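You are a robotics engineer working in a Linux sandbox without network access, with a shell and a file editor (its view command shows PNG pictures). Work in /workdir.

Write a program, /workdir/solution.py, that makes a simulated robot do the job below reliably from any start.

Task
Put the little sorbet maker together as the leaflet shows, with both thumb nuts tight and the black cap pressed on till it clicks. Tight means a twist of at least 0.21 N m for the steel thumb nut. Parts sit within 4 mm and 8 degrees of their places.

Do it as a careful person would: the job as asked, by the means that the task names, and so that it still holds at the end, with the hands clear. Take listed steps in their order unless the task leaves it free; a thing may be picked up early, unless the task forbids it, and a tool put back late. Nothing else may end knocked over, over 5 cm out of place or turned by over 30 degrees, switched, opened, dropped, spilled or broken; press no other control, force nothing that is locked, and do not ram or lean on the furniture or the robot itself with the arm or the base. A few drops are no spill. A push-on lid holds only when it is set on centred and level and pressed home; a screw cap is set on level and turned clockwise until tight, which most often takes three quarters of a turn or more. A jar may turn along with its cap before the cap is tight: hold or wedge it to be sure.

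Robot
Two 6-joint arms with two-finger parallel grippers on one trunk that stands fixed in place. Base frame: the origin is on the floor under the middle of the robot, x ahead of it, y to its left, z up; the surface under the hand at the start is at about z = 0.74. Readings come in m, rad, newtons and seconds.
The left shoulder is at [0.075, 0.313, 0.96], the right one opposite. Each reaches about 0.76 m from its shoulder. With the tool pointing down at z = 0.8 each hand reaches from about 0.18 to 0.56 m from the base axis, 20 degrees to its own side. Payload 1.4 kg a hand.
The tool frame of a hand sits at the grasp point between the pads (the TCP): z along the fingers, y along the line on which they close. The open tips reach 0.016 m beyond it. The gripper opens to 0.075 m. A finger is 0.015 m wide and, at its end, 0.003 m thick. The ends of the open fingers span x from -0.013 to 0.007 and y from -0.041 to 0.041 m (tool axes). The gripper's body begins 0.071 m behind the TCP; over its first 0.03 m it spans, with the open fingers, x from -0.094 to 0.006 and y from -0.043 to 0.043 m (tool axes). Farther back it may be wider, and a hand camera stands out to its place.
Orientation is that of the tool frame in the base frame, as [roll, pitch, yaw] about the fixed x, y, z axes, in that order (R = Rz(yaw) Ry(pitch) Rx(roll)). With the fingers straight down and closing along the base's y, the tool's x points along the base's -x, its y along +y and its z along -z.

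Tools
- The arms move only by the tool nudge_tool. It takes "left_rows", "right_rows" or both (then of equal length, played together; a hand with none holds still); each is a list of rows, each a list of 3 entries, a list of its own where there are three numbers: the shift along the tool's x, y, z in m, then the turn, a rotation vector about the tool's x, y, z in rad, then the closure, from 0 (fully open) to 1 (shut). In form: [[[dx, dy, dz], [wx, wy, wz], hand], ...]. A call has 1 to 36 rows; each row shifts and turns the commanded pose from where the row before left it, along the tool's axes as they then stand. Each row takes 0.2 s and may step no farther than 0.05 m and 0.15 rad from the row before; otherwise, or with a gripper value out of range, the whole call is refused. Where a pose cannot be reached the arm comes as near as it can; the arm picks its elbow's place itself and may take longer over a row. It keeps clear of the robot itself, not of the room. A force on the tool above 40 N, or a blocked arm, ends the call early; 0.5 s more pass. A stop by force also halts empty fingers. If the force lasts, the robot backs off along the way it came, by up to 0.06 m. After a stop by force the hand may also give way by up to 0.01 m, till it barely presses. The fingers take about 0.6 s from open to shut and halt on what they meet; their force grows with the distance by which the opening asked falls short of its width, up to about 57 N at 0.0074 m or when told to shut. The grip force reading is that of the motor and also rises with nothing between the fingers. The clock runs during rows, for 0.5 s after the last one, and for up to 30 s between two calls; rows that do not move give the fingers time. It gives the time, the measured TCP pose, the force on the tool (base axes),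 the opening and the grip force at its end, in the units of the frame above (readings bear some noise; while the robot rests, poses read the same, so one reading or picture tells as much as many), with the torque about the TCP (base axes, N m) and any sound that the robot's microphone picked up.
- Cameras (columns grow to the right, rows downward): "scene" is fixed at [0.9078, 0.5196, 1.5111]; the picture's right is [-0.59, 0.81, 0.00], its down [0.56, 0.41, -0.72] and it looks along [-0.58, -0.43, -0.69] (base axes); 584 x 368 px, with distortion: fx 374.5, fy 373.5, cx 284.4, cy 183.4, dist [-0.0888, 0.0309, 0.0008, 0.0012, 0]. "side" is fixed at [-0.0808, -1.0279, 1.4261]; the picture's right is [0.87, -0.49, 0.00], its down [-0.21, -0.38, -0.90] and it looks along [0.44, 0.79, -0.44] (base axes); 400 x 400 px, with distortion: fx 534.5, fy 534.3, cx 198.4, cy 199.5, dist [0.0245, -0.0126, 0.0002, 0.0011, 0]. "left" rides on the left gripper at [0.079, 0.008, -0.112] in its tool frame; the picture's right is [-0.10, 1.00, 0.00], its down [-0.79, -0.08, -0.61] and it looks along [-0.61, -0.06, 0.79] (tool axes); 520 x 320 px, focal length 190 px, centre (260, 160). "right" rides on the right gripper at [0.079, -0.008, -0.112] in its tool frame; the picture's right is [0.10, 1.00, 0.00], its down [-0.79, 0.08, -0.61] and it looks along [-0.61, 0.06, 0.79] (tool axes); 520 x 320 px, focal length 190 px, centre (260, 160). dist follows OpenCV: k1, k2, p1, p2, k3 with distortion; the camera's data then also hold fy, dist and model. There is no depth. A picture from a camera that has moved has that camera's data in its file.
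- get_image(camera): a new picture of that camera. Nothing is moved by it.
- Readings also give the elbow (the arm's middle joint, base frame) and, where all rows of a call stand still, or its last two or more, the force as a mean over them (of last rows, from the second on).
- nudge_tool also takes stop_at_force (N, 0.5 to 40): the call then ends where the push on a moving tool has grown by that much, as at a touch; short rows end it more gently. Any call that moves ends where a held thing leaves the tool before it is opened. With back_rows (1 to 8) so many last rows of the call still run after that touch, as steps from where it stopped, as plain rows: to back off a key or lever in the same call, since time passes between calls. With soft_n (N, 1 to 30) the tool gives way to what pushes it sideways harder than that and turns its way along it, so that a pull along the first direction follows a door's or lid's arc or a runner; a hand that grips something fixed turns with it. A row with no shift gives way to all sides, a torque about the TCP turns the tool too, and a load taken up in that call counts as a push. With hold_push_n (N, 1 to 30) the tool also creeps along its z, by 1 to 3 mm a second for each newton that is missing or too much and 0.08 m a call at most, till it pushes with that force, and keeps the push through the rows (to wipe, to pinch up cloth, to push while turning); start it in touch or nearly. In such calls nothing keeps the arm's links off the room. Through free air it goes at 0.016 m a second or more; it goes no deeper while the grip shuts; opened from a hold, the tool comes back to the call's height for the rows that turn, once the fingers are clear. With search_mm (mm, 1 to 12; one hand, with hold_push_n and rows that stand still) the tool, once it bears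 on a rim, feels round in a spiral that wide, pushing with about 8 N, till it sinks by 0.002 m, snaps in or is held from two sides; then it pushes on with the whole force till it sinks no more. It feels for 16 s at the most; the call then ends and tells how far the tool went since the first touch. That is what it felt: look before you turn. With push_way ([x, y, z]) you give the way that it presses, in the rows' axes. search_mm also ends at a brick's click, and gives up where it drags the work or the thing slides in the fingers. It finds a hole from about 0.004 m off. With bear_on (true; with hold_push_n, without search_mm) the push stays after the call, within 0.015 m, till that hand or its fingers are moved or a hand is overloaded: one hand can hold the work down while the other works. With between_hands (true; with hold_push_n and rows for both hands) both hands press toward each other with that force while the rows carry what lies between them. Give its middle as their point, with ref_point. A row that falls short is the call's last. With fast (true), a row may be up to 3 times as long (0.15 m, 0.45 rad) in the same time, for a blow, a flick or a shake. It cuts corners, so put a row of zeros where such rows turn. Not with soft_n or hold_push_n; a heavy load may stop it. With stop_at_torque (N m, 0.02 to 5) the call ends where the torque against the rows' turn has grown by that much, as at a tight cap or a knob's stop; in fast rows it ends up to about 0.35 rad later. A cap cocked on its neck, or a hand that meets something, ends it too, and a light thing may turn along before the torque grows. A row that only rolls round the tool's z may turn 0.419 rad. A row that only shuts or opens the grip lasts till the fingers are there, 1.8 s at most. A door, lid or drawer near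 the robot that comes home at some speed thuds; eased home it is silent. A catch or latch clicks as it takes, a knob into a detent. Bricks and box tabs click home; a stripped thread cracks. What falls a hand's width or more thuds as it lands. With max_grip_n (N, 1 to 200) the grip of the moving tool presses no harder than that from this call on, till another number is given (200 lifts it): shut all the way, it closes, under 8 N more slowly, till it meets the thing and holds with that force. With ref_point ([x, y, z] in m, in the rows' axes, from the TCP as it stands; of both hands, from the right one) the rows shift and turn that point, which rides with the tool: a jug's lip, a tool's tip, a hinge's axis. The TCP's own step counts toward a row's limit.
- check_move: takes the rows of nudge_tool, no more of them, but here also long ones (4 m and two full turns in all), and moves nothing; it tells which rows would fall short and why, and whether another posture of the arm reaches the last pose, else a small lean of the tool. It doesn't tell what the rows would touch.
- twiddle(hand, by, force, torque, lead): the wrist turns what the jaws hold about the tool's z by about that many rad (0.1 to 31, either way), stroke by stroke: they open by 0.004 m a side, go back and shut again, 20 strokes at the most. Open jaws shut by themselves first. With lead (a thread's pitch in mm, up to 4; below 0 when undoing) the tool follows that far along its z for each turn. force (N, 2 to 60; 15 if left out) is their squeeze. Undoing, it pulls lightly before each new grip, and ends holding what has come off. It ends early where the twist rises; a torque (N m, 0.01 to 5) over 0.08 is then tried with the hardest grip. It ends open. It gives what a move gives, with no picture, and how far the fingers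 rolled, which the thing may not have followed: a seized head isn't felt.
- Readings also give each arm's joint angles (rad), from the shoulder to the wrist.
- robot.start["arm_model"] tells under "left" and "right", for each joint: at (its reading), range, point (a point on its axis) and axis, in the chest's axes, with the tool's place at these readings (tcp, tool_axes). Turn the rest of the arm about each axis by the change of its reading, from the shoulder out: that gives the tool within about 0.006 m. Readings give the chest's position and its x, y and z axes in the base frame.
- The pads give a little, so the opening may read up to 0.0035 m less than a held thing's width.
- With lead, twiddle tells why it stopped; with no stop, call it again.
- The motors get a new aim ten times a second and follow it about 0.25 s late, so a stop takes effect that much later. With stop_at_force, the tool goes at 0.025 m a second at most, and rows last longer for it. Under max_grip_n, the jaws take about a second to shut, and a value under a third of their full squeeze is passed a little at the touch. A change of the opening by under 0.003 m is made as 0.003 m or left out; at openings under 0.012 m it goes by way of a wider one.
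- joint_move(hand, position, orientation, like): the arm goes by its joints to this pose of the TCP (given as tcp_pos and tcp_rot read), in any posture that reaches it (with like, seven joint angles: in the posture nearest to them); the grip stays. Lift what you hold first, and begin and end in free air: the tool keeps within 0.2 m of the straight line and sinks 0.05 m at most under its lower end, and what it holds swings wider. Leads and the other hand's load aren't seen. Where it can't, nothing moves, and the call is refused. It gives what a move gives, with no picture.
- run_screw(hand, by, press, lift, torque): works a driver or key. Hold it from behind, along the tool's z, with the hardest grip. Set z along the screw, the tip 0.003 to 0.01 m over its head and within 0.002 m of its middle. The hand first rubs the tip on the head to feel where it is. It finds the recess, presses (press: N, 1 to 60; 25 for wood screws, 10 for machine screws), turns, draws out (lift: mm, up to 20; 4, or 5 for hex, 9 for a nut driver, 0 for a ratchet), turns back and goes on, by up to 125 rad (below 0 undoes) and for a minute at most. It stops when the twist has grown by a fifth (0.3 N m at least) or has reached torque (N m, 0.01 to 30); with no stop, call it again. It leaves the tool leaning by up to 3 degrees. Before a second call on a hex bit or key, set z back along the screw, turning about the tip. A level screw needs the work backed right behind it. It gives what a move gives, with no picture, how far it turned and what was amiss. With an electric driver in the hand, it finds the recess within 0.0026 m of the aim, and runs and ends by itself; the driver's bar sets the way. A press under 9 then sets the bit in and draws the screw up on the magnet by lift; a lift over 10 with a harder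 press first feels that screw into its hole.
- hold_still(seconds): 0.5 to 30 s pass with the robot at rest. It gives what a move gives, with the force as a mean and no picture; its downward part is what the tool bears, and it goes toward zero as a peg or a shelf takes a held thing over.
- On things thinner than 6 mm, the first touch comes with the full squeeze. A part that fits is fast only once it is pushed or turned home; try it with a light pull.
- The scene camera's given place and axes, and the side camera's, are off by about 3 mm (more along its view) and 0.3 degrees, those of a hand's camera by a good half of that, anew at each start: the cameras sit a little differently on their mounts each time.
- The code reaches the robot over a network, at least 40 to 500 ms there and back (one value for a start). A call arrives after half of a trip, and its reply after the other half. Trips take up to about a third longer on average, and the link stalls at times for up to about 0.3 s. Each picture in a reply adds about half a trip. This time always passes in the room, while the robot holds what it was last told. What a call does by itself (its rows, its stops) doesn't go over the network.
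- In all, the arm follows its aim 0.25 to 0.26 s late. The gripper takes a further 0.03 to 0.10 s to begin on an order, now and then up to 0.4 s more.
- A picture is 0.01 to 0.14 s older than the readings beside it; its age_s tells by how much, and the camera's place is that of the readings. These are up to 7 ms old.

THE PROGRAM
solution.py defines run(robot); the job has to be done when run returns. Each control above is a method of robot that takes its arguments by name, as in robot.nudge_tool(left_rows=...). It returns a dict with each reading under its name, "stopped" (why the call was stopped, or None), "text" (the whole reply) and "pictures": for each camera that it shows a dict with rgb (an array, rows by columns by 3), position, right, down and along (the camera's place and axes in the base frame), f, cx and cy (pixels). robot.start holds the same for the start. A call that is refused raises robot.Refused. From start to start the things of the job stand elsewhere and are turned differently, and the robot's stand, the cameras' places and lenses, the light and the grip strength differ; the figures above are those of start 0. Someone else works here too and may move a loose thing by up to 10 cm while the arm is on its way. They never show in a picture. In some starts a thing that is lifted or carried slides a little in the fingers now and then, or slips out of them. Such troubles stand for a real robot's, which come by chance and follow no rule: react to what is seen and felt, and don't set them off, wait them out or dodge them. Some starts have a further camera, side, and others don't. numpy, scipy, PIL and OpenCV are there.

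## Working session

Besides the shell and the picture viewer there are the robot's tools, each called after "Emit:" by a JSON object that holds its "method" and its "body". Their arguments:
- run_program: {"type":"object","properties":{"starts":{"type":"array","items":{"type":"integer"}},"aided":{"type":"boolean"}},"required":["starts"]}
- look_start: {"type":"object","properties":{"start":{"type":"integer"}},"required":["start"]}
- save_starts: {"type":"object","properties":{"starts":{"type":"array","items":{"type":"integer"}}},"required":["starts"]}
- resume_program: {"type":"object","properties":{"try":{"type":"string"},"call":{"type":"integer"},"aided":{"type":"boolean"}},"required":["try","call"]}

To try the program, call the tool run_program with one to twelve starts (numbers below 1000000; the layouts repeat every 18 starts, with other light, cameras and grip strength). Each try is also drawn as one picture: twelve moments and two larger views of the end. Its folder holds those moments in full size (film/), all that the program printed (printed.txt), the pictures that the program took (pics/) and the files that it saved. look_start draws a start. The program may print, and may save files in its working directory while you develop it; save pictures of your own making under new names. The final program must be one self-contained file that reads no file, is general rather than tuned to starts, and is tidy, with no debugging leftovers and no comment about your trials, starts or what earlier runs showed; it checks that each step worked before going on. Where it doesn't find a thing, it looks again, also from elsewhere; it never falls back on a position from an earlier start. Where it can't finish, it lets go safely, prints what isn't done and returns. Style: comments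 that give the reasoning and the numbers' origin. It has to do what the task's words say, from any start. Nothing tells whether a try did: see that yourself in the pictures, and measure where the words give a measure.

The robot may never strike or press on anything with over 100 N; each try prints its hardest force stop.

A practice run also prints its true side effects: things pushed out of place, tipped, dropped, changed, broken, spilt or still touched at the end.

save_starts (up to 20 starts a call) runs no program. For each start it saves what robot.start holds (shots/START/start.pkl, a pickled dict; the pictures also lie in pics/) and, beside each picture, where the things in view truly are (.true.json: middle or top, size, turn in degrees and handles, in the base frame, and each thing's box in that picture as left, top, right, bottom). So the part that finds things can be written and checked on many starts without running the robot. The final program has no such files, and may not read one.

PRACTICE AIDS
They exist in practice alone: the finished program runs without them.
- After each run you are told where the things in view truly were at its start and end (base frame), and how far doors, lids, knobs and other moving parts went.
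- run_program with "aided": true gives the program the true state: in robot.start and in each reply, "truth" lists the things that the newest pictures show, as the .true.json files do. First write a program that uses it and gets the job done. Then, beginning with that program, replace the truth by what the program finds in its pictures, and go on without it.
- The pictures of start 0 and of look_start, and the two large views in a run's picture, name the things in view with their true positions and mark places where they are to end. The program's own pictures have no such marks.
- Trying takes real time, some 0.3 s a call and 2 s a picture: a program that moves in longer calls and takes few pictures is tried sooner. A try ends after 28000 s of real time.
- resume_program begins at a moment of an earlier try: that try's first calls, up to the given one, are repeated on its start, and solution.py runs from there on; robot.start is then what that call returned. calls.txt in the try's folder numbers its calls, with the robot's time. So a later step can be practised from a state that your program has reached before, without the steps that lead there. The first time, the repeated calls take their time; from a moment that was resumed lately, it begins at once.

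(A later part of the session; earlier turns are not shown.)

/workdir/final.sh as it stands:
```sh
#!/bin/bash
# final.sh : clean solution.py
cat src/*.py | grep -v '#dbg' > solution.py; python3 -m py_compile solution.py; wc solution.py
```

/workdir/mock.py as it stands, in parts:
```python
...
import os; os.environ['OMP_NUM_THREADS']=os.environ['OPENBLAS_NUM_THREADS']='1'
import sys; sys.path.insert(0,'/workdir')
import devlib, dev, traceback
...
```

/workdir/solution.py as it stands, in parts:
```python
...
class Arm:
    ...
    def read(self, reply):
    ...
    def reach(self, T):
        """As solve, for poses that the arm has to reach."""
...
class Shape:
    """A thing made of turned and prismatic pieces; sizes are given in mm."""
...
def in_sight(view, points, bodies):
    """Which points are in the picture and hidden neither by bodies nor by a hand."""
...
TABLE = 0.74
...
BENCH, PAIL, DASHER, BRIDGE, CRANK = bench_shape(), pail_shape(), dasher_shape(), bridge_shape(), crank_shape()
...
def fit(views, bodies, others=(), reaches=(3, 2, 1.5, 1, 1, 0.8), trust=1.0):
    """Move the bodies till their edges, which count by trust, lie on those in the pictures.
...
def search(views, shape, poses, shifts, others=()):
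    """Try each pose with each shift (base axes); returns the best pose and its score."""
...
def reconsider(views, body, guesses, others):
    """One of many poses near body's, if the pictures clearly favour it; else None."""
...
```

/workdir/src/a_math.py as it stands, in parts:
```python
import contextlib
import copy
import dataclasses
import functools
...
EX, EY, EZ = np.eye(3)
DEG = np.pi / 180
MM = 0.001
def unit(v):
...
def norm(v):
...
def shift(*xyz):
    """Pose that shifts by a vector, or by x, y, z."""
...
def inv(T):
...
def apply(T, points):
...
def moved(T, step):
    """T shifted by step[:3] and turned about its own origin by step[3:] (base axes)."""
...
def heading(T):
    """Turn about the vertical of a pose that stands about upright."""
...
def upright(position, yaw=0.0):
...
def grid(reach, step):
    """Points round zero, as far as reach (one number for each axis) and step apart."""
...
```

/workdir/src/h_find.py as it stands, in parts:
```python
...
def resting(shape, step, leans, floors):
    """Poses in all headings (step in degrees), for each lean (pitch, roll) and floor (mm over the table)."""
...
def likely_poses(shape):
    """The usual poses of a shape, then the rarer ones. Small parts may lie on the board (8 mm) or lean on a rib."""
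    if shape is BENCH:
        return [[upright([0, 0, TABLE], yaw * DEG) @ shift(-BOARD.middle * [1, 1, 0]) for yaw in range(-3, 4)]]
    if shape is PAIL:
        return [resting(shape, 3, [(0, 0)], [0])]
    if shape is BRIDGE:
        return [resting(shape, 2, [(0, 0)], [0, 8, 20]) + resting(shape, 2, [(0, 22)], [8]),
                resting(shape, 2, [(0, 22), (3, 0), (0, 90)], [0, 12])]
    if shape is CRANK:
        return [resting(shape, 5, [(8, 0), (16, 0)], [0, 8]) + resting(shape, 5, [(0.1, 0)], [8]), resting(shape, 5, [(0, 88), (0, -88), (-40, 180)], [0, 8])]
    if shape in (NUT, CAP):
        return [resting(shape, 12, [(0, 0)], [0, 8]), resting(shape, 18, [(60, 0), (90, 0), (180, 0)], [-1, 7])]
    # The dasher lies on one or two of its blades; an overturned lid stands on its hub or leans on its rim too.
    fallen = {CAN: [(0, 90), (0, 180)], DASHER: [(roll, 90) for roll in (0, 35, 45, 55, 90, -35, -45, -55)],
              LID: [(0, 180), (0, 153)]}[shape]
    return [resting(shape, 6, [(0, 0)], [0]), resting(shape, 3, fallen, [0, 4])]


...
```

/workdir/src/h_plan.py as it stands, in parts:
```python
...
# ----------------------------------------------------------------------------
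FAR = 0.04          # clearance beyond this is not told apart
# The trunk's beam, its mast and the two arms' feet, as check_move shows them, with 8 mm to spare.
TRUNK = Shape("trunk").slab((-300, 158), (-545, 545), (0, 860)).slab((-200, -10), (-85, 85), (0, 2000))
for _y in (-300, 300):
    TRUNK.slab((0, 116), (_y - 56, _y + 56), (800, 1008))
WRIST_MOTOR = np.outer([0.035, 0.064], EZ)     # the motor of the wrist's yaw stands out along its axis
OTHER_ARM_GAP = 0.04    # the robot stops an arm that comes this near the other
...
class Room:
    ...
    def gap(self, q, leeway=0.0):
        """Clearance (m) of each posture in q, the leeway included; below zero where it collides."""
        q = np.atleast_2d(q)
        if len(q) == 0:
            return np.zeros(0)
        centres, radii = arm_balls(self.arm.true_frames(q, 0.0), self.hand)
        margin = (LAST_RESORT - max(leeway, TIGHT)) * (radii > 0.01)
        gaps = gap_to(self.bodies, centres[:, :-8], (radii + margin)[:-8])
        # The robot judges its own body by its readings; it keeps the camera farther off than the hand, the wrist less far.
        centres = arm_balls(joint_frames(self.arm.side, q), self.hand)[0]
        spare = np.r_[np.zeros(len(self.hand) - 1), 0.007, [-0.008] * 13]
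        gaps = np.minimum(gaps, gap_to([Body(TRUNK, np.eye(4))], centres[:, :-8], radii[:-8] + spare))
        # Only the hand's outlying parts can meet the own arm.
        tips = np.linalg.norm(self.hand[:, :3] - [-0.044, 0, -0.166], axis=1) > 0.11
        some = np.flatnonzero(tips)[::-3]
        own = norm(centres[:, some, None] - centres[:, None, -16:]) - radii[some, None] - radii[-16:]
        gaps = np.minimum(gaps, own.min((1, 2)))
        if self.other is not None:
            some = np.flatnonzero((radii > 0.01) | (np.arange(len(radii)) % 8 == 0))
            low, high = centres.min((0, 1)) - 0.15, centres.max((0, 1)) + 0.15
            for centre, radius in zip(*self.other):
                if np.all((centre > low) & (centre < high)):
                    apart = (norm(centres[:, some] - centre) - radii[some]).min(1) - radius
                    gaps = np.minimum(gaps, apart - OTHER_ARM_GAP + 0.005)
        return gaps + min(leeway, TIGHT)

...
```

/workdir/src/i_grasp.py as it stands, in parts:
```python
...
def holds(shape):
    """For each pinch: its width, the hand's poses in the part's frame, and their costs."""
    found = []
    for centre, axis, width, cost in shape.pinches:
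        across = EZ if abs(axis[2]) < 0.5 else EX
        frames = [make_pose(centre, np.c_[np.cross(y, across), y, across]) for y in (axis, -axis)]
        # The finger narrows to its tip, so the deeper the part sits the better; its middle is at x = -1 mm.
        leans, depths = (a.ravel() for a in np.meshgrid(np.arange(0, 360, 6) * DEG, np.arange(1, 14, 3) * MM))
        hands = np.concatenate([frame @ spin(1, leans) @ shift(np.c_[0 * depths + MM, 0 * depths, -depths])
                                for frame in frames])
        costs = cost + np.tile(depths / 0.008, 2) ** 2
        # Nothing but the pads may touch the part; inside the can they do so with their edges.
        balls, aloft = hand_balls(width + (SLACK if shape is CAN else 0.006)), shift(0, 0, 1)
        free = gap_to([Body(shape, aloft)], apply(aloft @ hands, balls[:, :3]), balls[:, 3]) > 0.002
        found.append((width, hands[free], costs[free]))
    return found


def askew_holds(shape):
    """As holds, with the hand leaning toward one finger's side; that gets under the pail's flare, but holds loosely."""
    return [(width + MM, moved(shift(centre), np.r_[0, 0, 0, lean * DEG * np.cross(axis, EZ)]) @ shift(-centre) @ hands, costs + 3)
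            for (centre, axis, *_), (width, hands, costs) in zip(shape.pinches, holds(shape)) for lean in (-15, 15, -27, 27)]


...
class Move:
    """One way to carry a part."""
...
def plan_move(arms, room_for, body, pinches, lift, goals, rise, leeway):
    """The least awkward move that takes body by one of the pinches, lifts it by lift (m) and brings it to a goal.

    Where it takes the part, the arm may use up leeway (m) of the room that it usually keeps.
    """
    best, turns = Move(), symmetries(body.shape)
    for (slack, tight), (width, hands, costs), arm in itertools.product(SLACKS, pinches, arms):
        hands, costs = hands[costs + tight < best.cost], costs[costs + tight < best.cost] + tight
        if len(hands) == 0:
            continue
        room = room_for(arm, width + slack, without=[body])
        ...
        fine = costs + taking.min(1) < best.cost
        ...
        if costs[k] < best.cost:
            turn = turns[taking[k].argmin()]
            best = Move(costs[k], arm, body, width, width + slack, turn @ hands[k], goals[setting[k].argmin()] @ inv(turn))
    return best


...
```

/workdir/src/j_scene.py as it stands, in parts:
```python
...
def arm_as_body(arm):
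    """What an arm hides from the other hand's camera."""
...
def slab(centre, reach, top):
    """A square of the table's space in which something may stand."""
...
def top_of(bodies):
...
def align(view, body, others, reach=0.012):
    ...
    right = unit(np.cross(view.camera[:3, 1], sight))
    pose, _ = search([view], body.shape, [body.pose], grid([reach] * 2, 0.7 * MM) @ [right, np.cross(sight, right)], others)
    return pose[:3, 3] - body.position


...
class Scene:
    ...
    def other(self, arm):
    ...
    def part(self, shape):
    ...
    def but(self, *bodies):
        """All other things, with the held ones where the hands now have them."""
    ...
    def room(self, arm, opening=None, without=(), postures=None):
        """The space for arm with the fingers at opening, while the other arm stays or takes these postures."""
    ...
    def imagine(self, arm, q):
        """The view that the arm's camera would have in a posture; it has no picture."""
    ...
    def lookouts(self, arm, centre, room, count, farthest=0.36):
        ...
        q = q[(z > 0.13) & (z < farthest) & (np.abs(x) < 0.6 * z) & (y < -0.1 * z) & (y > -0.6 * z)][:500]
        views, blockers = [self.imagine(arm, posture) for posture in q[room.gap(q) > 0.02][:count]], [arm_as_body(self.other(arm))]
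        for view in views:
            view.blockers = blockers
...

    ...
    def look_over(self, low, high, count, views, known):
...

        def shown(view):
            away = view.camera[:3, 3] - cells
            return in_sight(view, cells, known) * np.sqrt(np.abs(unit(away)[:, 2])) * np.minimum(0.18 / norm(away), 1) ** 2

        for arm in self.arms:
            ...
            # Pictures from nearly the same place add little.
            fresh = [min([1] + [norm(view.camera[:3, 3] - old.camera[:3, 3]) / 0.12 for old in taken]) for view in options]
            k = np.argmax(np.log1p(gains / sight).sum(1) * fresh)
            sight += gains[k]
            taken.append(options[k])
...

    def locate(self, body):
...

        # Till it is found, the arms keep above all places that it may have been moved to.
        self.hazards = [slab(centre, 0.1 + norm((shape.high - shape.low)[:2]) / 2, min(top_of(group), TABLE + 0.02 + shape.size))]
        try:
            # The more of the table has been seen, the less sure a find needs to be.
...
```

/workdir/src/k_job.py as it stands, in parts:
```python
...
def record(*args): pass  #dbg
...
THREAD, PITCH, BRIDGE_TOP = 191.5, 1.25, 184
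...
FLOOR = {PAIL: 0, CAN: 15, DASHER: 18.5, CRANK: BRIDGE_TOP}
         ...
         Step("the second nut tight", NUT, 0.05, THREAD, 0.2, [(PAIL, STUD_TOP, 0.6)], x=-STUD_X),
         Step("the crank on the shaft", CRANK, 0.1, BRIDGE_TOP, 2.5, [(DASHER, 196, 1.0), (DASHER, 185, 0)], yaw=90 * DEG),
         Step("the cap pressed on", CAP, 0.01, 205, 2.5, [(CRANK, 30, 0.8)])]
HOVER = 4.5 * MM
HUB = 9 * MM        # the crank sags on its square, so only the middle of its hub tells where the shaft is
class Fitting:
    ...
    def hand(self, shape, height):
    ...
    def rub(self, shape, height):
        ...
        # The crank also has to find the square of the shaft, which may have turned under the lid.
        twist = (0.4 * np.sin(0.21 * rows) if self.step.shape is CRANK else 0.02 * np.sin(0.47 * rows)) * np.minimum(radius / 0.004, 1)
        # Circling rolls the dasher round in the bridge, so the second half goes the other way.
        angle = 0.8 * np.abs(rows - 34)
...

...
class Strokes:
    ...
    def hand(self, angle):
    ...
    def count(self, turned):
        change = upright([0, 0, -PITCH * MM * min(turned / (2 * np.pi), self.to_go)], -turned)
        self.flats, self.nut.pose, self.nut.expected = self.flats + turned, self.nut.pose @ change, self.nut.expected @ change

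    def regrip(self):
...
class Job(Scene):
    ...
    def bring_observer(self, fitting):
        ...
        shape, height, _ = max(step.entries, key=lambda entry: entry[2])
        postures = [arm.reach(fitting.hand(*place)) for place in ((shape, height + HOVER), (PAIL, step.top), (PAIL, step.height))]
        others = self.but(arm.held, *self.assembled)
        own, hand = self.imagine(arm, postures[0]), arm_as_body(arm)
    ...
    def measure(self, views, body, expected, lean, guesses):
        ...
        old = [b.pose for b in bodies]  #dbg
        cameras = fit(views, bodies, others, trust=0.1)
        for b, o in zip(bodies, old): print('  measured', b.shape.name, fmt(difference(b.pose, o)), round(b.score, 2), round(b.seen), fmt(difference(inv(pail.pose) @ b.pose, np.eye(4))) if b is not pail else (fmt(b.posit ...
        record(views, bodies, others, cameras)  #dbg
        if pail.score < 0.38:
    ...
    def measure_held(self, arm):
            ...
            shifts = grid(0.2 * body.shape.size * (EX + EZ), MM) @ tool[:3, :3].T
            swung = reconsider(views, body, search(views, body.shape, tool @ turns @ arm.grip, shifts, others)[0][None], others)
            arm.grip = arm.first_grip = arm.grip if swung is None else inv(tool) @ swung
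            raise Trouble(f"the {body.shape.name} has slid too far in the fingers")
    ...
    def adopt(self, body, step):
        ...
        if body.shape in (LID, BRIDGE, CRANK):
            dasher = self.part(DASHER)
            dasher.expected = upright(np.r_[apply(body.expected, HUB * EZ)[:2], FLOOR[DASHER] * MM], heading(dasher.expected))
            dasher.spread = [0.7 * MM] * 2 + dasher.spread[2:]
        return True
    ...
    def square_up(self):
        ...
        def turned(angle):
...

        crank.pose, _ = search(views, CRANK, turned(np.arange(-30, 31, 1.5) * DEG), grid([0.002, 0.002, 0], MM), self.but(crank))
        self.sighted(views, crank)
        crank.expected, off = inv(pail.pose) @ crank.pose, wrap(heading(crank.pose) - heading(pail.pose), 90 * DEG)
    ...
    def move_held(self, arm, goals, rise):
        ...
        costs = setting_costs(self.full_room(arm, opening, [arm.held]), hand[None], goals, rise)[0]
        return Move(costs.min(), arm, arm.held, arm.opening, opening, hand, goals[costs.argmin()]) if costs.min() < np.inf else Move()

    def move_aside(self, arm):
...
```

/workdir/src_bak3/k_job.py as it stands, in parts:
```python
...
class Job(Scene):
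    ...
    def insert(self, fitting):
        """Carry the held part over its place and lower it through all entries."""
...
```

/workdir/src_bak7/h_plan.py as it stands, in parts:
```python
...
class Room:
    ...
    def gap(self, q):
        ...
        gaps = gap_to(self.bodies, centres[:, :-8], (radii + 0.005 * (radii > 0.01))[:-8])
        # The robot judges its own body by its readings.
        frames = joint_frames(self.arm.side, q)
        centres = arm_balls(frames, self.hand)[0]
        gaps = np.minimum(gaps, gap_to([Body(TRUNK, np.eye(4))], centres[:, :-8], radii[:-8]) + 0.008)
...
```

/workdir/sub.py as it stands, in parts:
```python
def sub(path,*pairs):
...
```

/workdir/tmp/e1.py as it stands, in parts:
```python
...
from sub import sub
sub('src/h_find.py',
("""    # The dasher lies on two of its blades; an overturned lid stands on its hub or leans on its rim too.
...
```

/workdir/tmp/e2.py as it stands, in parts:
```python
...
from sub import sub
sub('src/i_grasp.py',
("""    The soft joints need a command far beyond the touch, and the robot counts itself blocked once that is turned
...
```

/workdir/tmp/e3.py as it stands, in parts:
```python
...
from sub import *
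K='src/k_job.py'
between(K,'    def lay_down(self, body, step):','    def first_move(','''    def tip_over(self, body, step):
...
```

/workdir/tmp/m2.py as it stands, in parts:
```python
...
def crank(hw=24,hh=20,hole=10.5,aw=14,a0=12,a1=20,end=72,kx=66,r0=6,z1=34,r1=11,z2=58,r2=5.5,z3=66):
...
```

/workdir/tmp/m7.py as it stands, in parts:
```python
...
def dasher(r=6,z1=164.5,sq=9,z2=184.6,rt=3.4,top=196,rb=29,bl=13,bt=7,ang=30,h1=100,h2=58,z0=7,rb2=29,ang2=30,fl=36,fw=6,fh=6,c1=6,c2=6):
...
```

```bash
cd /workdir && cat > tmp/e14.py <<'EOF'
import sys,glob; sys.path.insert(0,'/workdir')
from sub import sub
sub('src/a_math.py',("import contextlib\nimport copy\n",'''"""Puts the little sorbet maker together: can, dasher, lid, bridge, both thumb nuts, crank and cap.

The arms' readings are millimetres and degrees off, and most fits have about a millimetre of play. So the program
  1. takes pictures of the table with both hands, calibrates the arms from them and finds every part by its edges;
  2. plans for each part a hold that also lets it be set into its place, by way of the table if need be;
  3. measures the held part against the pail with both hands' cameras, lowers it, and feels that it goes in;
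  4. checks in new pictures that it sits right, the nuts by their twist, and the cap by its click.
A part that has been moved or has slipped is looked for anew, and the step goes on from how things then are.
"""
import contextlib
import copy
'''))
sub('src/h_find.py',("resting(shape, 5, [(0.1, 0)], [8]), resting(shape, 5, [(0, 88)","resting(shape, 5, [(0.1, 0)], [8]),\n                resting(shape, 5, [(0, 88)"))
sub('src/h_plan.py',("        # The robot judges its own body by its readings; it keeps the camera farther off than the hand, the wrist less far.\n",
"        # The robot judges its own body by its readings.\n        # It keeps the camera farther from it than the hand, and the wrist less far.\n"),
('''FAR = 0.04          # clearance beyond this is not told apart
# The trunk's beam, its mast and the two arms' feet, as check_move shows them, with 8 mm to spare.
TRUNK = Shape("trunk").slab((-300, 158), (-545, 545), (0, 860)).slab((-200, -10), (-85, 85), (0, 2000))
for _y in (-300, 300):
    TRUNK.slab((0, 116), (_y - 56, _y + 56), (800, 1008))
''','''FAR = 0.04          # clearance beyond this is not told apart
# The trunk's beam, its mast and the two arms' feet, as check_move shows them, with 8 mm to spare.
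TRUNK = (Shape("trunk").slab((-300, 158), (-545, 545), (0, 860)).slab((-200, -10), (-85, 85), (0, 2000))
         .slab((0, 116), (-356, -244), (800, 1008)).slab((0, 116), (244, 356), (800, 1008)))
'''))
sub('src/i_grasp.py',('''    return [(width + MM, moved(shift(centre), np.r_[0, 0, 0, lean * DEG * np.cross(axis, EZ)]) @ shift(-centre) @ hands, costs + 3)
            for (centre, axis, *_), (width, hands, costs) in zip(shape.pinches, holds(shape)) for lean in (-15, 15, -27, 27)]
''','''    found = []
    for (centre, axis, *_), (width, hands, costs) in zip(shape.pinches, holds(shape)):
        for lean in (-15, 15, -27, 27):
            turn = moved(shift(centre), np.r_[0, 0, 0, lean * DEG * np.cross(axis, EZ)]) @ shift(-centre)
            found.append((width + MM, turn @ hands, costs + 3))
    return found
'''),('''            turn = turns[taking[k].argmin()]
            best = Move(costs[k], arm, body, width, width + slack, turn @ hands[k], goals[setting[k].argmin()] @ inv(turn))
''','''            turn, goal = turns[taking[k].argmin()], goals[setting[k].argmin()]
            best = Move(costs[k], arm, body, width, width + slack, turn @ hands[k], goal @ inv(turn))
'''))
sub('src/j_scene.py',('''    pose, _ = search([view], body.shape, [body.pose], grid([reach] * 2, 0.7 * MM) @ [right, np.cross(sight, right)], others)
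''','''    shifts = grid([reach] * 2, 0.7 * MM) @ [right, np.cross(sight, right)]
    pose, _ = search([view], body.shape, [body.pose], shifts, others)
'''),('''        views, blockers = [self.imagine(arm, posture) for posture in q[room.gap(q) > 0.02][:count]], [arm_as_body(self.other(arm))]
''','''        views = [self.imagine(arm, posture) for posture in q[room.gap(q) > 0.02][:count]]
        blockers = [arm_as_body(self.other(arm))]
'''),('''            return in_sight(view, cells, known) * np.sqrt(np.abs(unit(away)[:, 2])) * np.minimum(0.18 / norm(away), 1) ** 2
''','''            steep, near = np.abs(unit(away)[:, 2]), np.minimum(0.18 / norm(away), 1)
            return in_sight(view, cells, known) * np.sqrt(steep) * near ** 2
'''),('''            fresh = [min([1] + [norm(view.camera[:3, 3] - old.camera[:3, 3]) / 0.12 for old in taken]) for view in options]
''','''            fresh = [min([1] + [norm(view.camera[:3, 3] - old.camera[:3, 3]) / 0.12 for old in taken])
                     for view in options]
'''),('''        self.hazards = [slab(centre, 0.1 + norm((shape.high - shape.low)[:2]) / 2, min(top_of(group), TABLE + 0.02 + shape.size))]
''','''        radius = norm((shape.high - shape.low)[:2]) / 2
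        self.hazards = [slab(centre, 0.1 + radius, min(top_of(group), TABLE + 0.02 + shape.size))]
'''))
sub('src/k_job.py',('''CRANK, 0.1, BRIDGE_TOP, 2.5, [(DASHER, 196, 1.0)''','''CRANK, 0.1, BRIDGE_TOP, 2.5,
              [(DASHER, 196, 1.0)'''),
('''        twist = (0.4 * np.sin(0.21 * rows) if self.step.shape is CRANK else 0.02 * np.sin(0.47 * rows)) * np.minimum(radius / 0.004, 1)
''','''        twist = 0.4 * np.sin(0.21 * rows) if self.step.shape is CRANK else 0.02 * np.sin(0.47 * rows)
        twist *= np.minimum(radius / 0.004, 1)
'''),('''        self.flats, self.nut.pose, self.nut.expected = self.flats + turned, self.nut.pose @ change, self.nut.expected @ change
''','''        self.nut.pose, self.nut.expected = self.nut.pose @ change, self.nut.expected @ change
        self.flats += turned
'''),('''        postures = [arm.reach(fitting.hand(*place)) for place in ((shape, height + HOVER), (PAIL, step.top), (PAIL, step.height))]
''','''        places = (shape, height + HOVER), (PAIL, step.top), (PAIL, step.height)
        postures = [arm.reach(fitting.hand(*place)) for place in places]
'''),('''            swung = reconsider(views, body, search(views, body.shape, tool @ turns @ arm.grip, shifts, others)[0][None], others)
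''','''            guess, _ = search(views, body.shape, tool @ turns @ arm.grip, shifts, others)
            swung = reconsider(views, body, guess[None], others)
'''),('''            dasher = self.part(DASHER)
            dasher.expected = upright(np.r_[apply(body.expected, HUB * EZ)[:2], FLOOR[DASHER] * MM], heading(dasher.expected))
''','''            dasher, middle = self.part(DASHER), apply(body.expected, HUB * EZ)[:2]
            dasher.expected = upright(np.r_[middle, FLOOR[DASHER] * MM], heading(dasher.expected))
'''),('''        crank.pose, _ = search(views, CRANK, turned(np.arange(-30, 31, 1.5) * DEG), grid([0.002, 0.002, 0], MM), self.but(crank))
''','''        guesses = turned(np.arange(-30, 31, 1.5) * DEG)
        crank.pose, _ = search(views, CRANK, guesses, grid([0.002, 0.002, 0], MM), self.but(crank))
'''),('''        return Move(costs.min(), arm, arm.held, arm.opening, opening, hand, goals[costs.argmin()]) if costs.min() < np.inf else Move()
''','''        if costs.min() == np.inf:
            return Move()
        return Move(costs.min(), arm, arm.held, arm.opening, opening, hand, goals[costs.argmin()])
'''),('''        cameras = fit(views, bodies, others, trust=0.1)
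''','''        fit(views, bodies, others, trust=0.1)
'''),("record(views, bodies, others, cameras)","record(views, bodies, others)"))
fs=sorted(glob.glob('src/*.py'))
for i,f in enumerate(fs):
    s=open(f).read().strip('\n')+'\n'
    open(f,'w').write(('\n\n' if i else '')+s)
EOF
python3 tmp/e14.py && ./final.sh && python3 tmp/lint.py && grep -n -A8 "^# The job" solution.py | cut -c1-80 && tail -18 solution.py && ./build.sh rec.py && timeout 500 python3 -u mock.py 2 15 2>&1 | tail
```

```text
  2708  18715 142688 solution.py
unused top ['run']
unused methods []
unused attrs []
unused local search {'score'}
long lines 0 122
2706 print(f"Stopped: {reason}. Not done: {'; '.join(step.text for step in undone)}.")
triple blank 0
1962:# The job.
1963-# -------------------------------------------------------------------------
1964-
1965-
1966-class Step:
1967-    """How a part goes in (lengths in mm).
1968-
1969-    It comes to rest with its origin at x and height in the pail's frame, a
1970-    passes entries: what it meets, at which height of that, and the play th
            with contextlib.suppress(Trouble, self.robot.Refused):
                if arm.held and (move := self.move_aside(arm)).arm:
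                    self.set_down(move)
            with contextlib.suppress(Trouble, self.robot.Refused):
                self.park(arm)


def run(robot):
    job, undone = Job(robot), list(STEPS)
    try:
        job.survey()
        while undone:
            job.do(undone[0])
            undone.pop(0)
    except Exception as reason:     # whatever ends the work, the hands are to be left empty and clear
        print(f"Stopped: {reason}. Not done: {'; '.join(step.text for step in undone)}.")
    if job.things:
        job.finish()
 2 can 75 | dasher 124 | lid 192 | bridge 244 | nut 485 | nut 775 | crank 814 | cap 924 calls 349 rows 3562 pics 82 cpu 60
15 can 44 | dasher 102 | lid 158 | bridge 212 | nut 461 | nut 714 | crank 763 | cap 862 calls 315 rows 3354 pics 79 cpu 66
```

```bash
cd /workdir && tail -1 solution.py
```

```text
_T0=_tm.time()
```

Emit:
{"method": "run_program", "body": {"starts": [165,166,167,168,169,170,171,172]}}

```text
start 165: the program ran to its end; ended at 1365 s after 519 calls; force stops 0; side effects: none; picture: runs/043_start165/film.png
truly, at the start (base frame, m): little sorbet pail middle [0.415, -0.084, 0.838], turned -92.0 degrees; little cream can middle [0.297, -0.386, 0.807], turned -157.0 degrees; little dasher middle [0.415, -0.418, 0.838], turned -10.0 degrees; can lid middle [0.258, -0.204, 0.753], turned -15.0 degrees; iron bridge middle [0.46, 0.173, 0.766], turned -86.0 degrees; little crank middle [0.241, 0.053, 0.752], turned 131.0 degrees; steel thumb nut middle [0.332, 0.349, 0.749], turned 43.0 degrees; steel thumb nut middle [0.369, 0.19, 0.757], turned -90.0 degrees; shaft cap middle [0.275, 0.002, 0.75], turned -12.0 degrees; brass column middle [0.318, 0.395, 0.79], turned -90.0 degrees; sorbet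 maker leaflet middle [0.629, 0.117, 0.873], turned -90.0 degrees; roof knob middle [0.318, 0.44, 0.763], turned -90.0 degrees
truly, at the end (base frame, m): little sorbet pail middle [0.416, -0.084, 0.838], turned -93.0 degrees; little cream can middle [0.417, -0.083, 0.821], turned -54.0 degrees; can lid middle [0.417, -0.084, 0.895], turned -168.0 degrees; iron bridge middle [0.417, -0.084, 0.917], turned -93.0 degrees; little crank middle [0.45, -0.084, 0.955], turned -1.0 degrees; steel thumb nut middle [0.411, -0.182, 0.932], turned -120.0 degrees; steel thumb nut middle [0.421, 0.014, 0.932], turned -119.0 degrees; shaft cap middle [0.416, -0.083, 0.952], turned 31.0 degrees; feeder flower middle [0.318, 0.525, 0.763], turned -90.0 degrees; feeder flower middle [0.318, 0.57, 0.763], turned -90.0 degrees; feeder flower middle [0.318, 0.48, 0.763], turned -90.0 degrees; feeder flower middle [0.318, 0.615, 0.763], turned -90.0 degrees; brass column middle [0.318, 0.395, 0.79], turned -90.0 degrees; roof knob middle [0.318, 0.44, 0.763], turned -90.0 degrees; feeder roof middle [0.438, 0.433, 0.757], turned -90.0 degrees; feeder cover middle [0.445, 0.6, 0.75], turned -90.0 degrees
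== end t 1364.5 calls 519 real 3287 cpu 165 rss 374

start 166: the program ran to its end; ended at 1382 s after 509 calls; force stops 0; side effects: none; picture: runs/043_start166/film.png
truly, at the start (base frame, m): little sorbet pail middle [0.398, 0.059, 0.838], turned 106.0 degrees; little cream can middle [0.498, -0.169, 0.807], turned 70.0 degrees; little dasher middle [0.526, -0.321, 0.838], turned 83.0 degrees; can lid middle [0.371, -0.192, 0.753], turned 97.0 degrees; iron bridge middle [0.548, 0.273, 0.766], turned -90.0 degrees; little crank middle [0.469, 0.314, 0.777], turned 63.0 degrees; steel thumb nut middle [0.587, -0.007, 0.749], turned 71.0 degrees; steel thumb nut middle [0.599, 0.069, 0.749], turned -145.0 degrees; shaft cap middle [0.368, 0.218, 0.75], turned 6.0 degrees; brass column middle [0.418, 0.495, 0.79], turned -90.0 degrees
truly, at the end (base frame, m): little sorbet pail middle [0.398, 0.06, 0.838], turned 106.0 degrees; little cream can middle [0.398, 0.06, 0.821], turned 104.0 degrees; can lid middle [0.398, 0.06, 0.895], turned -24.0 degrees; iron bridge middle [0.398, 0.06, 0.917], turned -74.0 degrees; little crank middle [0.43, 0.07, 0.954], turned 15.0 degrees; steel thumb nut middle [0.425, -0.034, 0.932], turned 50.0 degrees; steel thumb nut middle [0.37, 0.154, 0.932], turned -101.0 degrees; shaft cap middle [0.397, 0.061, 0.952], turned 151.0 degrees; brass column middle [0.418, 0.495, 0.79], turned -90.0 degrees; feeder flower middle [0.418, 0.58, 0.763], turned -90.0 degrees; roof knob middle [0.418, 0.54, 0.763], turned -90.0 degrees; feeder flower middle [0.418, 0.625, 0.763], turned -90.0 degrees; feeder flower middle [0.418, 0.67, 0.763], turned -90.0 degrees; feeder flower middle [0.418, 0.715, 0.763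], turned -90.0 degrees; feeder roof middle [0.538, 0.533, 0.757], turned -90.0 degrees
== end t 1381.8 calls 509 real 3378 cpu 188 rss 376

start 167: the program ran to its end; ended at 1376 s after 510 calls; force stops 0; side effects: none; picture: runs/043_start167/film.png
truly, at the start (base frame, m): little sorbet pail middle [0.398, -0.053, 0.838], turned -87.0 degrees; little cream can middle [0.426, -0.233, 0.807], turned -91.0 degrees; little dasher middle [0.405, -0.379, 0.838], turned 13.0 degrees; can lid middle [0.281, -0.301, 0.753], turned -33.0 degrees; iron bridge middle [0.476, 0.227, 0.766], turned -90.0 degrees; little crank middle [0.281, 0.355, 0.769], turned 47.0 degrees; steel thumb nut middle [0.362, 0.172, 0.757], turned 132.0 degrees; steel thumb nut middle [0.262, 0.049, 0.749], turned -44.0 degrees; shaft cap middle [0.355, 0.29, 0.758], turned -61.0 degrees; brass column middle [0.318, 0.445, 0.79], turned -90.0 degrees; sorbet maker leaflet middle [0.629, 0.167, 0.873], turned -90.0 degrees; roof knob middle [0.318, 0.49, 0.763], turned -90.0 degrees; feeder roof middle [0.438, 0.483, 0.757], turned -90.0 degrees; feeder flower middle [0.318, 0.53, 0.763], turned -90.0 degrees
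truly, at the end (base frame, m): little sorbet pail middle [0.398, -0.06, 0.838], turned -89.0 degrees; little cream can middle [0.399, -0.059, 0.821], turned -91.0 degrees; can lid middle [0.399, -0.06, 0.895], turned -172.0 degrees; iron bridge middle [0.399, -0.06, 0.917], turned -89.0 degrees; little crank middle [0.433, -0.061, 0.955], turned -1.0 degrees; steel thumb nut middle [0.397, 0.038, 0.932], turned 47.0 degrees; steel thumb nut middle [0.4, -0.158, 0.932], turned -176.0 degrees; shaft cap middle [0.398, -0.06, 0.952], turned -105.0 degrees; feeder flower middle [0.318, 0.53, 0.763], turned -90.0 degrees; feeder flower middle [0.318, 0.575, 0.763], turned -90.0 degrees; brass column middle [0.318, 0.445, 0.79], turned -90.0 degrees; roof knob middle [0.318, 0.49, 0.763], turned -90.0 degrees; feeder flower middle [0.318, 0.62, 0.763], turned -90.0 degrees; feeder roof middle [0.438, 0.483, 0.757], turned -90.0 degrees
== end t 1375.7 calls 510 real 3468 cpu 232 rss 379
Trouble: the right arm was stopped in row 7 (right hand): the held thing left the tool; the commanded pose is now the measured one t 801.7

start 168: the program ran to its end; ended at 1506 s after 573 calls; force stops 0; side effects: none; picture: runs/043_start168/film.png
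truly, at the start (base frame, m): little sorbet pail middle [0.447, -0.12, 0.838], turned -16.0 degrees; little cream can middle [0.545, -0.328, 0.807], turned -53.0 degrees; little dasher middle [0.43, -0.464, 0.838], turned 150.0 degrees; can lid middle [0.387, -0.302, 0.753], turned -83.0 degrees; iron bridge middle [0.565, 0.13, 0.766], turned -90.0 degrees; little crank middle [0.468, 0.295, 0.752], turned -29.0 degrees; steel thumb nut middle [0.373, 0.029, 0.749], turned 114.0 degrees; steel thumb nut middle [0.349, 0.277, 0.749], turned -62.0 degrees; shaft cap middle [0.368, 0.084, 0.75], turned -62.0 degrees; brass column middle [0.418, 0.345, 0.79], turned -90.0 degrees
truly, at the end (base frame, m): little sorbet pail middle [0.447, -0.12, 0.838], turned -16.0 degrees; little cream can middle [0.447, -0.119, 0.821], turned -20.0 degrees; can lid middle [0.448, -0.12, 0.895], turned 21.0 degrees; iron bridge middle [0.447, -0.12, 0.917], turned -17.0 degrees; little crank middle [0.439, -0.152, 0.954], turned -107.0 degrees; steel thumb nut middle [0.353, -0.092, 0.932], turned 118.0 degrees; steel thumb nut middle [0.541, -0.147, 0.932], turned -123.0 degrees; shaft cap middle [0.448, -0.119, 0.953], turned -78.0 degrees; feeder flower middle [0.418, 0.52, 0.763], turned -90.0 degrees; feeder flower middle [0.418, 0.565, 0.763], turned -90.0 degrees; feeder flower middle [0.418, 0.475, 0.763], turned -90.0 degrees; feeder flower middle [0.418, 0.43, 0.763], turned -90.0 degrees; roof knob middle [0.418, 0.39, 0.763], turned -90.0 degrees; brass column middle [0.418, 0.345, 0.79], turned -90.0 degrees
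== end t 1505.7 calls 573 real 3579 cpu 173 rss 384
Trouble: the right arm did not get where it was sent (stopped in row 27 (right hand): the held thing left the tool; the commanded pose is now the meas
Trouble: the right arm did not get where it was sent (stopped in row 4 (right hand): the held thing left the tool; the commanded pose is now the measu
Trouble: the right arm did not get where it was sent (stopped in row 4 (right hand): the held thing left the tool; the commanded pose is now the measu

start 169: the program ran to its end; ended at 1412 s after 556 calls; force stops 0; side effects: none; picture: runs/043_start169/film.png
truly, at the start (base frame, m): little sorbet pail middle [0.461, 0.059, 0.838], turned -93.0 degrees; little cream can middle [0.501, -0.175, 0.807], turned -82.0 degrees; little dasher middle [0.348, -0.221, 0.838], turned 116.0 degrees; can lid middle [0.283, 0.035, 0.753], turned -25.0 degrees; iron bridge middle [0.515, 0.327, 0.766], turned -90.0 degrees; little crank middle [0.295, 0.231, 0.769], turned -92.0 degrees; steel thumb nut middle [0.466, 0.337, 0.757], turned 135.0 degrees; steel thumb nut middle [0.314, 0.408, 0.749], turned -43.0 degrees; shaft cap middle [0.299, 0.136, 0.75], turned 161.0 degrees; jalousie leaflet middle [0.681, -0.157, 0.873], turned 90.0 degrees; brass column middle [0.368, 0.545, 0.79], turned -90.0 degrees; roof knob middle [0.368, 0.59, 0.763], turned -90.0 degrees; sorbet maker leaflet middle [0.679, 0.267, 0.873], turned -90.0 degrees; feeder flower middle [0.368, 0.63, 0.763], turned -90.0 degrees
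truly, at the end (base frame, m): little sorbet pail middle [0.463, 0.055, 0.838], turned -95.0 degrees; little cream can middle [0.463, 0.054, 0.821], turned -27.0 degrees; can lid middle [0.464, 0.054, 0.895], turned -88.0 degrees; iron bridge middle [0.464, 0.054, 0.917], turned -95.0 degrees; little crank middle [0.499, 0.052, 0.954], turned -4.0 degrees; steel thumb nut middle [0.471, 0.152, 0.932], turned 70.0 degrees; steel thumb nut middle [0.455, -0.043, 0.932], turned 9.0 degrees; shaft cap middle [0.465, 0.054, 0.953], turned 110.0 degrees; brass column middle [0.368, 0.545, 0.79], turned -90.0 degrees; roof knob middle [0.368, 0.59, 0.763], turned -90.0 degrees; feeder flower middle [0.368, 0.63, 0.763], turned -90.0 degrees; feeder flower middle [0.368, 0.675, 0.763], turned -90.0 degrees; feeder flower middle [0.368, 0.72, 0.763], turned -90.0 degrees; feeder flower middle [0.368, 0.765, 0.763], turned -90.0 degrees; feeder roof middle [0.488, 0.583, 0.757], turned -90.0 degrees
== end t 1411.7 calls 556 real 3563 cpu 403 rss 377
Trouble: the left arm did not get where it was sent (stopped in row 5 (left hand): the held thing left the tool; the commanded pose is now the measure
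Trouble: the cap has not clicked t 1352.6
Stopped: no way was found to take the cap. Not done: the cap pressed on.

start 170: the program ran to its end; ended at 1145 s after 444 calls; force stops 0; side effects: none; picture: runs/043_start170/film.png
truly, at the start (base frame, m): little sorbet pail middle [0.353, 0.059, 0.838], turned -34.0 degrees; little cream can middle [0.482, -0.187, 0.807], turned -112.0 degrees; little dasher middle [0.446, -0.314, 0.838], turned 95.0 degrees; can lid middle [0.341, -0.195, 0.753], turned -2.0 degrees; iron bridge middle [0.492, 0.329, 0.765], turned -102.0 degrees; little crank middle [0.361, 0.444, 0.774], turned 179.0 degrees; steel thumb nut middle [0.293, 0.285, 0.749], turned -138.0 degrees; steel thumb nut middle [0.371, 0.497, 0.749], turned -137.0 degrees; shaft cap middle [0.393, 0.253, 0.758], turned 100.0 degrees; brass column middle [0.368, 0.545, 0.79], turned -90.0 degrees; roof knob middle [0.368, 0.59, 0.763], turned -90.0 degrees; feeder flower middle [0.368, 0.63, 0.763], turned -90.0 degrees; feeder flower middle [0.368, 0.675, 0.763], turned -90.0 degrees; feeder flower middle [0.368, 0.72, 0.763], turned -90.0 degrees; feeder flower middle [0.368, 0.765, 0.763], turned -90.0 degrees; feeder roof middle [0.488, 0.583, 0.757], turned -90.0 degrees
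truly, at the end (base frame, m): little sorbet pail middle [0.353, 0.058, 0.838], turned -34.0 degrees; little cream can middle [0.354, 0.06, 0.821], turned -53.0 degrees; can lid middle [0.353, 0.059, 0.895], turned -6.0 degrees; iron bridge middle [0.353, 0.059, 0.917], turned -34.0 degrees; little crank middle [0.335, 0.031, 0.954], turned -122.0 degrees; steel thumb nut middle [0.272, 0.113, 0.932], turned 59.0 degrees; steel thumb nut middle [0.434, 0.003, 0.932], turned 114.0 degrees; shaft cap middle [0.353, 0.06, 0.953], turned -86.0 degrees; brass column middle [0.368, 0.545, 0.79], turned -90.0 degrees; roof knob middle [0.368, 0.59, 0.763], turned -90.0 degrees; feeder flower middle [0.368, 0.63, 0.763], turned -90.0 degrees; feeder flower middle [0.368, 0.675, 0.763], turned -90.0 degrees; feeder flower middle [0.368, 0.72, 0.763], turned -90.0 degrees; feeder flower middle [0.368, 0.765, 0.763], turned -90.0 degrees; feeder roof middle [0.488, 0.583, 0.757], turned -90.0 degrees
== end t 1144.8 calls 444 real 2895 cpu 132 rss 385

start 171: the program ran to its end; ended at 1544 s after 535 calls; force stops 0; side effects: none; picture: runs/043_start171/film.png
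truly, at the start (base frame, m): little sorbet pail middle [0.322, -0.037, 0.838], turned 160.0 degrees; little cream can middle [0.445, -0.223, 0.807], turned -105.0 degrees; little dasher middle [0.339, -0.375, 0.838], turned -116.0 degrees; can lid middle [0.308, -0.221, 0.753], turned -98.0 degrees; iron bridge middle [0.465, 0.227, 0.766], turned -90.0 degrees; little crank middle [0.383, 0.176, 0.777], turned -27.0 degrees; steel thumb nut middle [0.388, 0.384, 0.749], turned 82.0 degrees; steel thumb nut middle [0.272, 0.243, 0.749], turned -100.0 degrees; shaft cap middle [0.499, 0.027, 0.75], turned -119.0 degrees; sorbet maker leaflet middle [0.629, 0.167, 0.873], turned -90.0 degrees; brass column middle [0.318, 0.445, 0.79], turned -90.0 degrees; roof knob middle [0.318, 0.49, 0.763], turned -90.0 degrees
truly, at the end (base frame, m): little sorbet pail middle [0.321, -0.037, 0.838], turned 160.0 degrees; little cream can middle [0.32, -0.037, 0.821], turned -50.0 degrees; can lid middle [0.321, -0.036, 0.895], turned -132.0 degrees; iron bridge middle [0.32, -0.036, 0.917], turned -20.0 degrees; little crank middle [0.311, -0.068, 0.954], turned -108.0 degrees; steel thumb nut middle [0.413, -0.07, 0.932], turned -77.0 degrees; steel thumb nut middle [0.229, -0.003, 0.932], turned 42.0 degrees; shaft cap middle [0.321, -0.035, 0.953], turned -81.0 degrees; feeder flower middle [0.318, 0.53, 0.763], turned -90.0 degrees; brass column middle [0.318, 0.445, 0.79], turned -90.0 degrees; feeder flower middle [0.318, 0.575, 0.763], turned -90.0 degrees; roof knob middle [0.318, 0.49, 0.763], turned -90.0 degrees; feeder flower middle [0.318, 0.62, 0.763], turned -90.0 degrees; feeder flower middle [0.318, 0.665, 0.763], turned -90.0 degrees; feeder roof middle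 [0.438, 0.483, 0.757], turned -90.0 degrees; feeder cover middle [0.445, 0.65, 0.75], turned -90.0 degrees
== end t 1542.7 calls 535 real 3606 cpu 155 rss 377
Trouble: the right arm did not get where it was sent (stopped in row 5 (right hand): the held thing left the tool; the commanded pose is now the measu
Trouble: the left arm was stopped in row 7 (left hand): the held thing left the tool; the commanded pose is now the measured one t 472.4

start 172: the program ran to its end; ended at 1153 s after 450 calls; force stops 0; side effects: none; picture: runs/043_start172/film.png
truly, at the start (base frame, m): little sorbet pail middle [0.406, -0.141, 0.838], turned -98.0 degrees; little cream can middle [0.249, -0.221, 0.807], turned -175.0 degrees; little dasher middle [0.36, -0.49, 0.838], turned 68.0 degrees; can lid middle [0.403, -0.357, 0.753], turned 67.0 degrees; iron bridge middle [0.465, 0.127, 0.766], turned -90.0 degrees; little crank middle [0.4, 0.061, 0.781], turned 93.0 degrees; steel thumb nut middle [0.412, 0.144, 0.757], turned 93.0 degrees; steel thumb nut middle [0.238, -0.051, 0.749], turned -117.0 degrees; shaft cap middle [0.281, 0.276, 0.75], turned 28.0 degrees; feeder flower middle [0.318, 0.43, 0.763], turned -90.0 degrees; feeder flower middle [0.318, 0.475, 0.763], turned -90.0 degrees; brass column middle [0.318, 0.345, 0.79], turned -90.0 degrees; feeder flower middle [0.318, 0.52, 0.763], turned -90.0 degrees; roof knob middle [0.318, 0.39, 0.763], turned -90.0 degrees; feeder flower middle [0.318, 0.565, 0.763], turned -90.0 degrees; feeder roof middle [0.438, 0.383, 0.757], turned -90.0 degrees
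truly, at the end (base frame, m): little sorbet pail middle [0.405, -0.14, 0.838], turned -99.0 degrees; little cream can middle [0.405, -0.14, 0.821], turned -106.0 degrees; can lid middle [0.406, -0.141, 0.895], turned -32.0 degrees; iron bridge middle [0.406, -0.141, 0.917], turned -99.0 degrees; little crank middle [0.373, -0.135, 0.954], turned 170.0 degrees; steel thumb nut middle [0.39, -0.237, 0.932], turned 55.0 degrees; steel thumb nut middle [0.421, -0.043, 0.932], turned -53.0 degrees; shaft cap middle [0.407, -0.141, 0.952], turned -42.0 degrees; feeder flower middle [0.318, 0.52, 0.763], turned -90.0 degrees; feeder flower middle [0.318, 0.565, 0.763], turned -90.0 degrees; feeder flower middle [0.318, 0.475, 0.763], turned -90.0 degrees; feeder flower middle [0.318, 0.43, 0.763], turned -90.0 degrees; roof knob middle [0.318, 0.39, 0.763], turned -90.0 degrees; brass column middle [0.318, 0.345, 0.79], turned -90.0 degrees; feeder roof middle [0.438, 0.383, 0.757], turned -90.0 degrees
== end t 1152.7 calls 450 real 2791 cpu 140 rss 385
```

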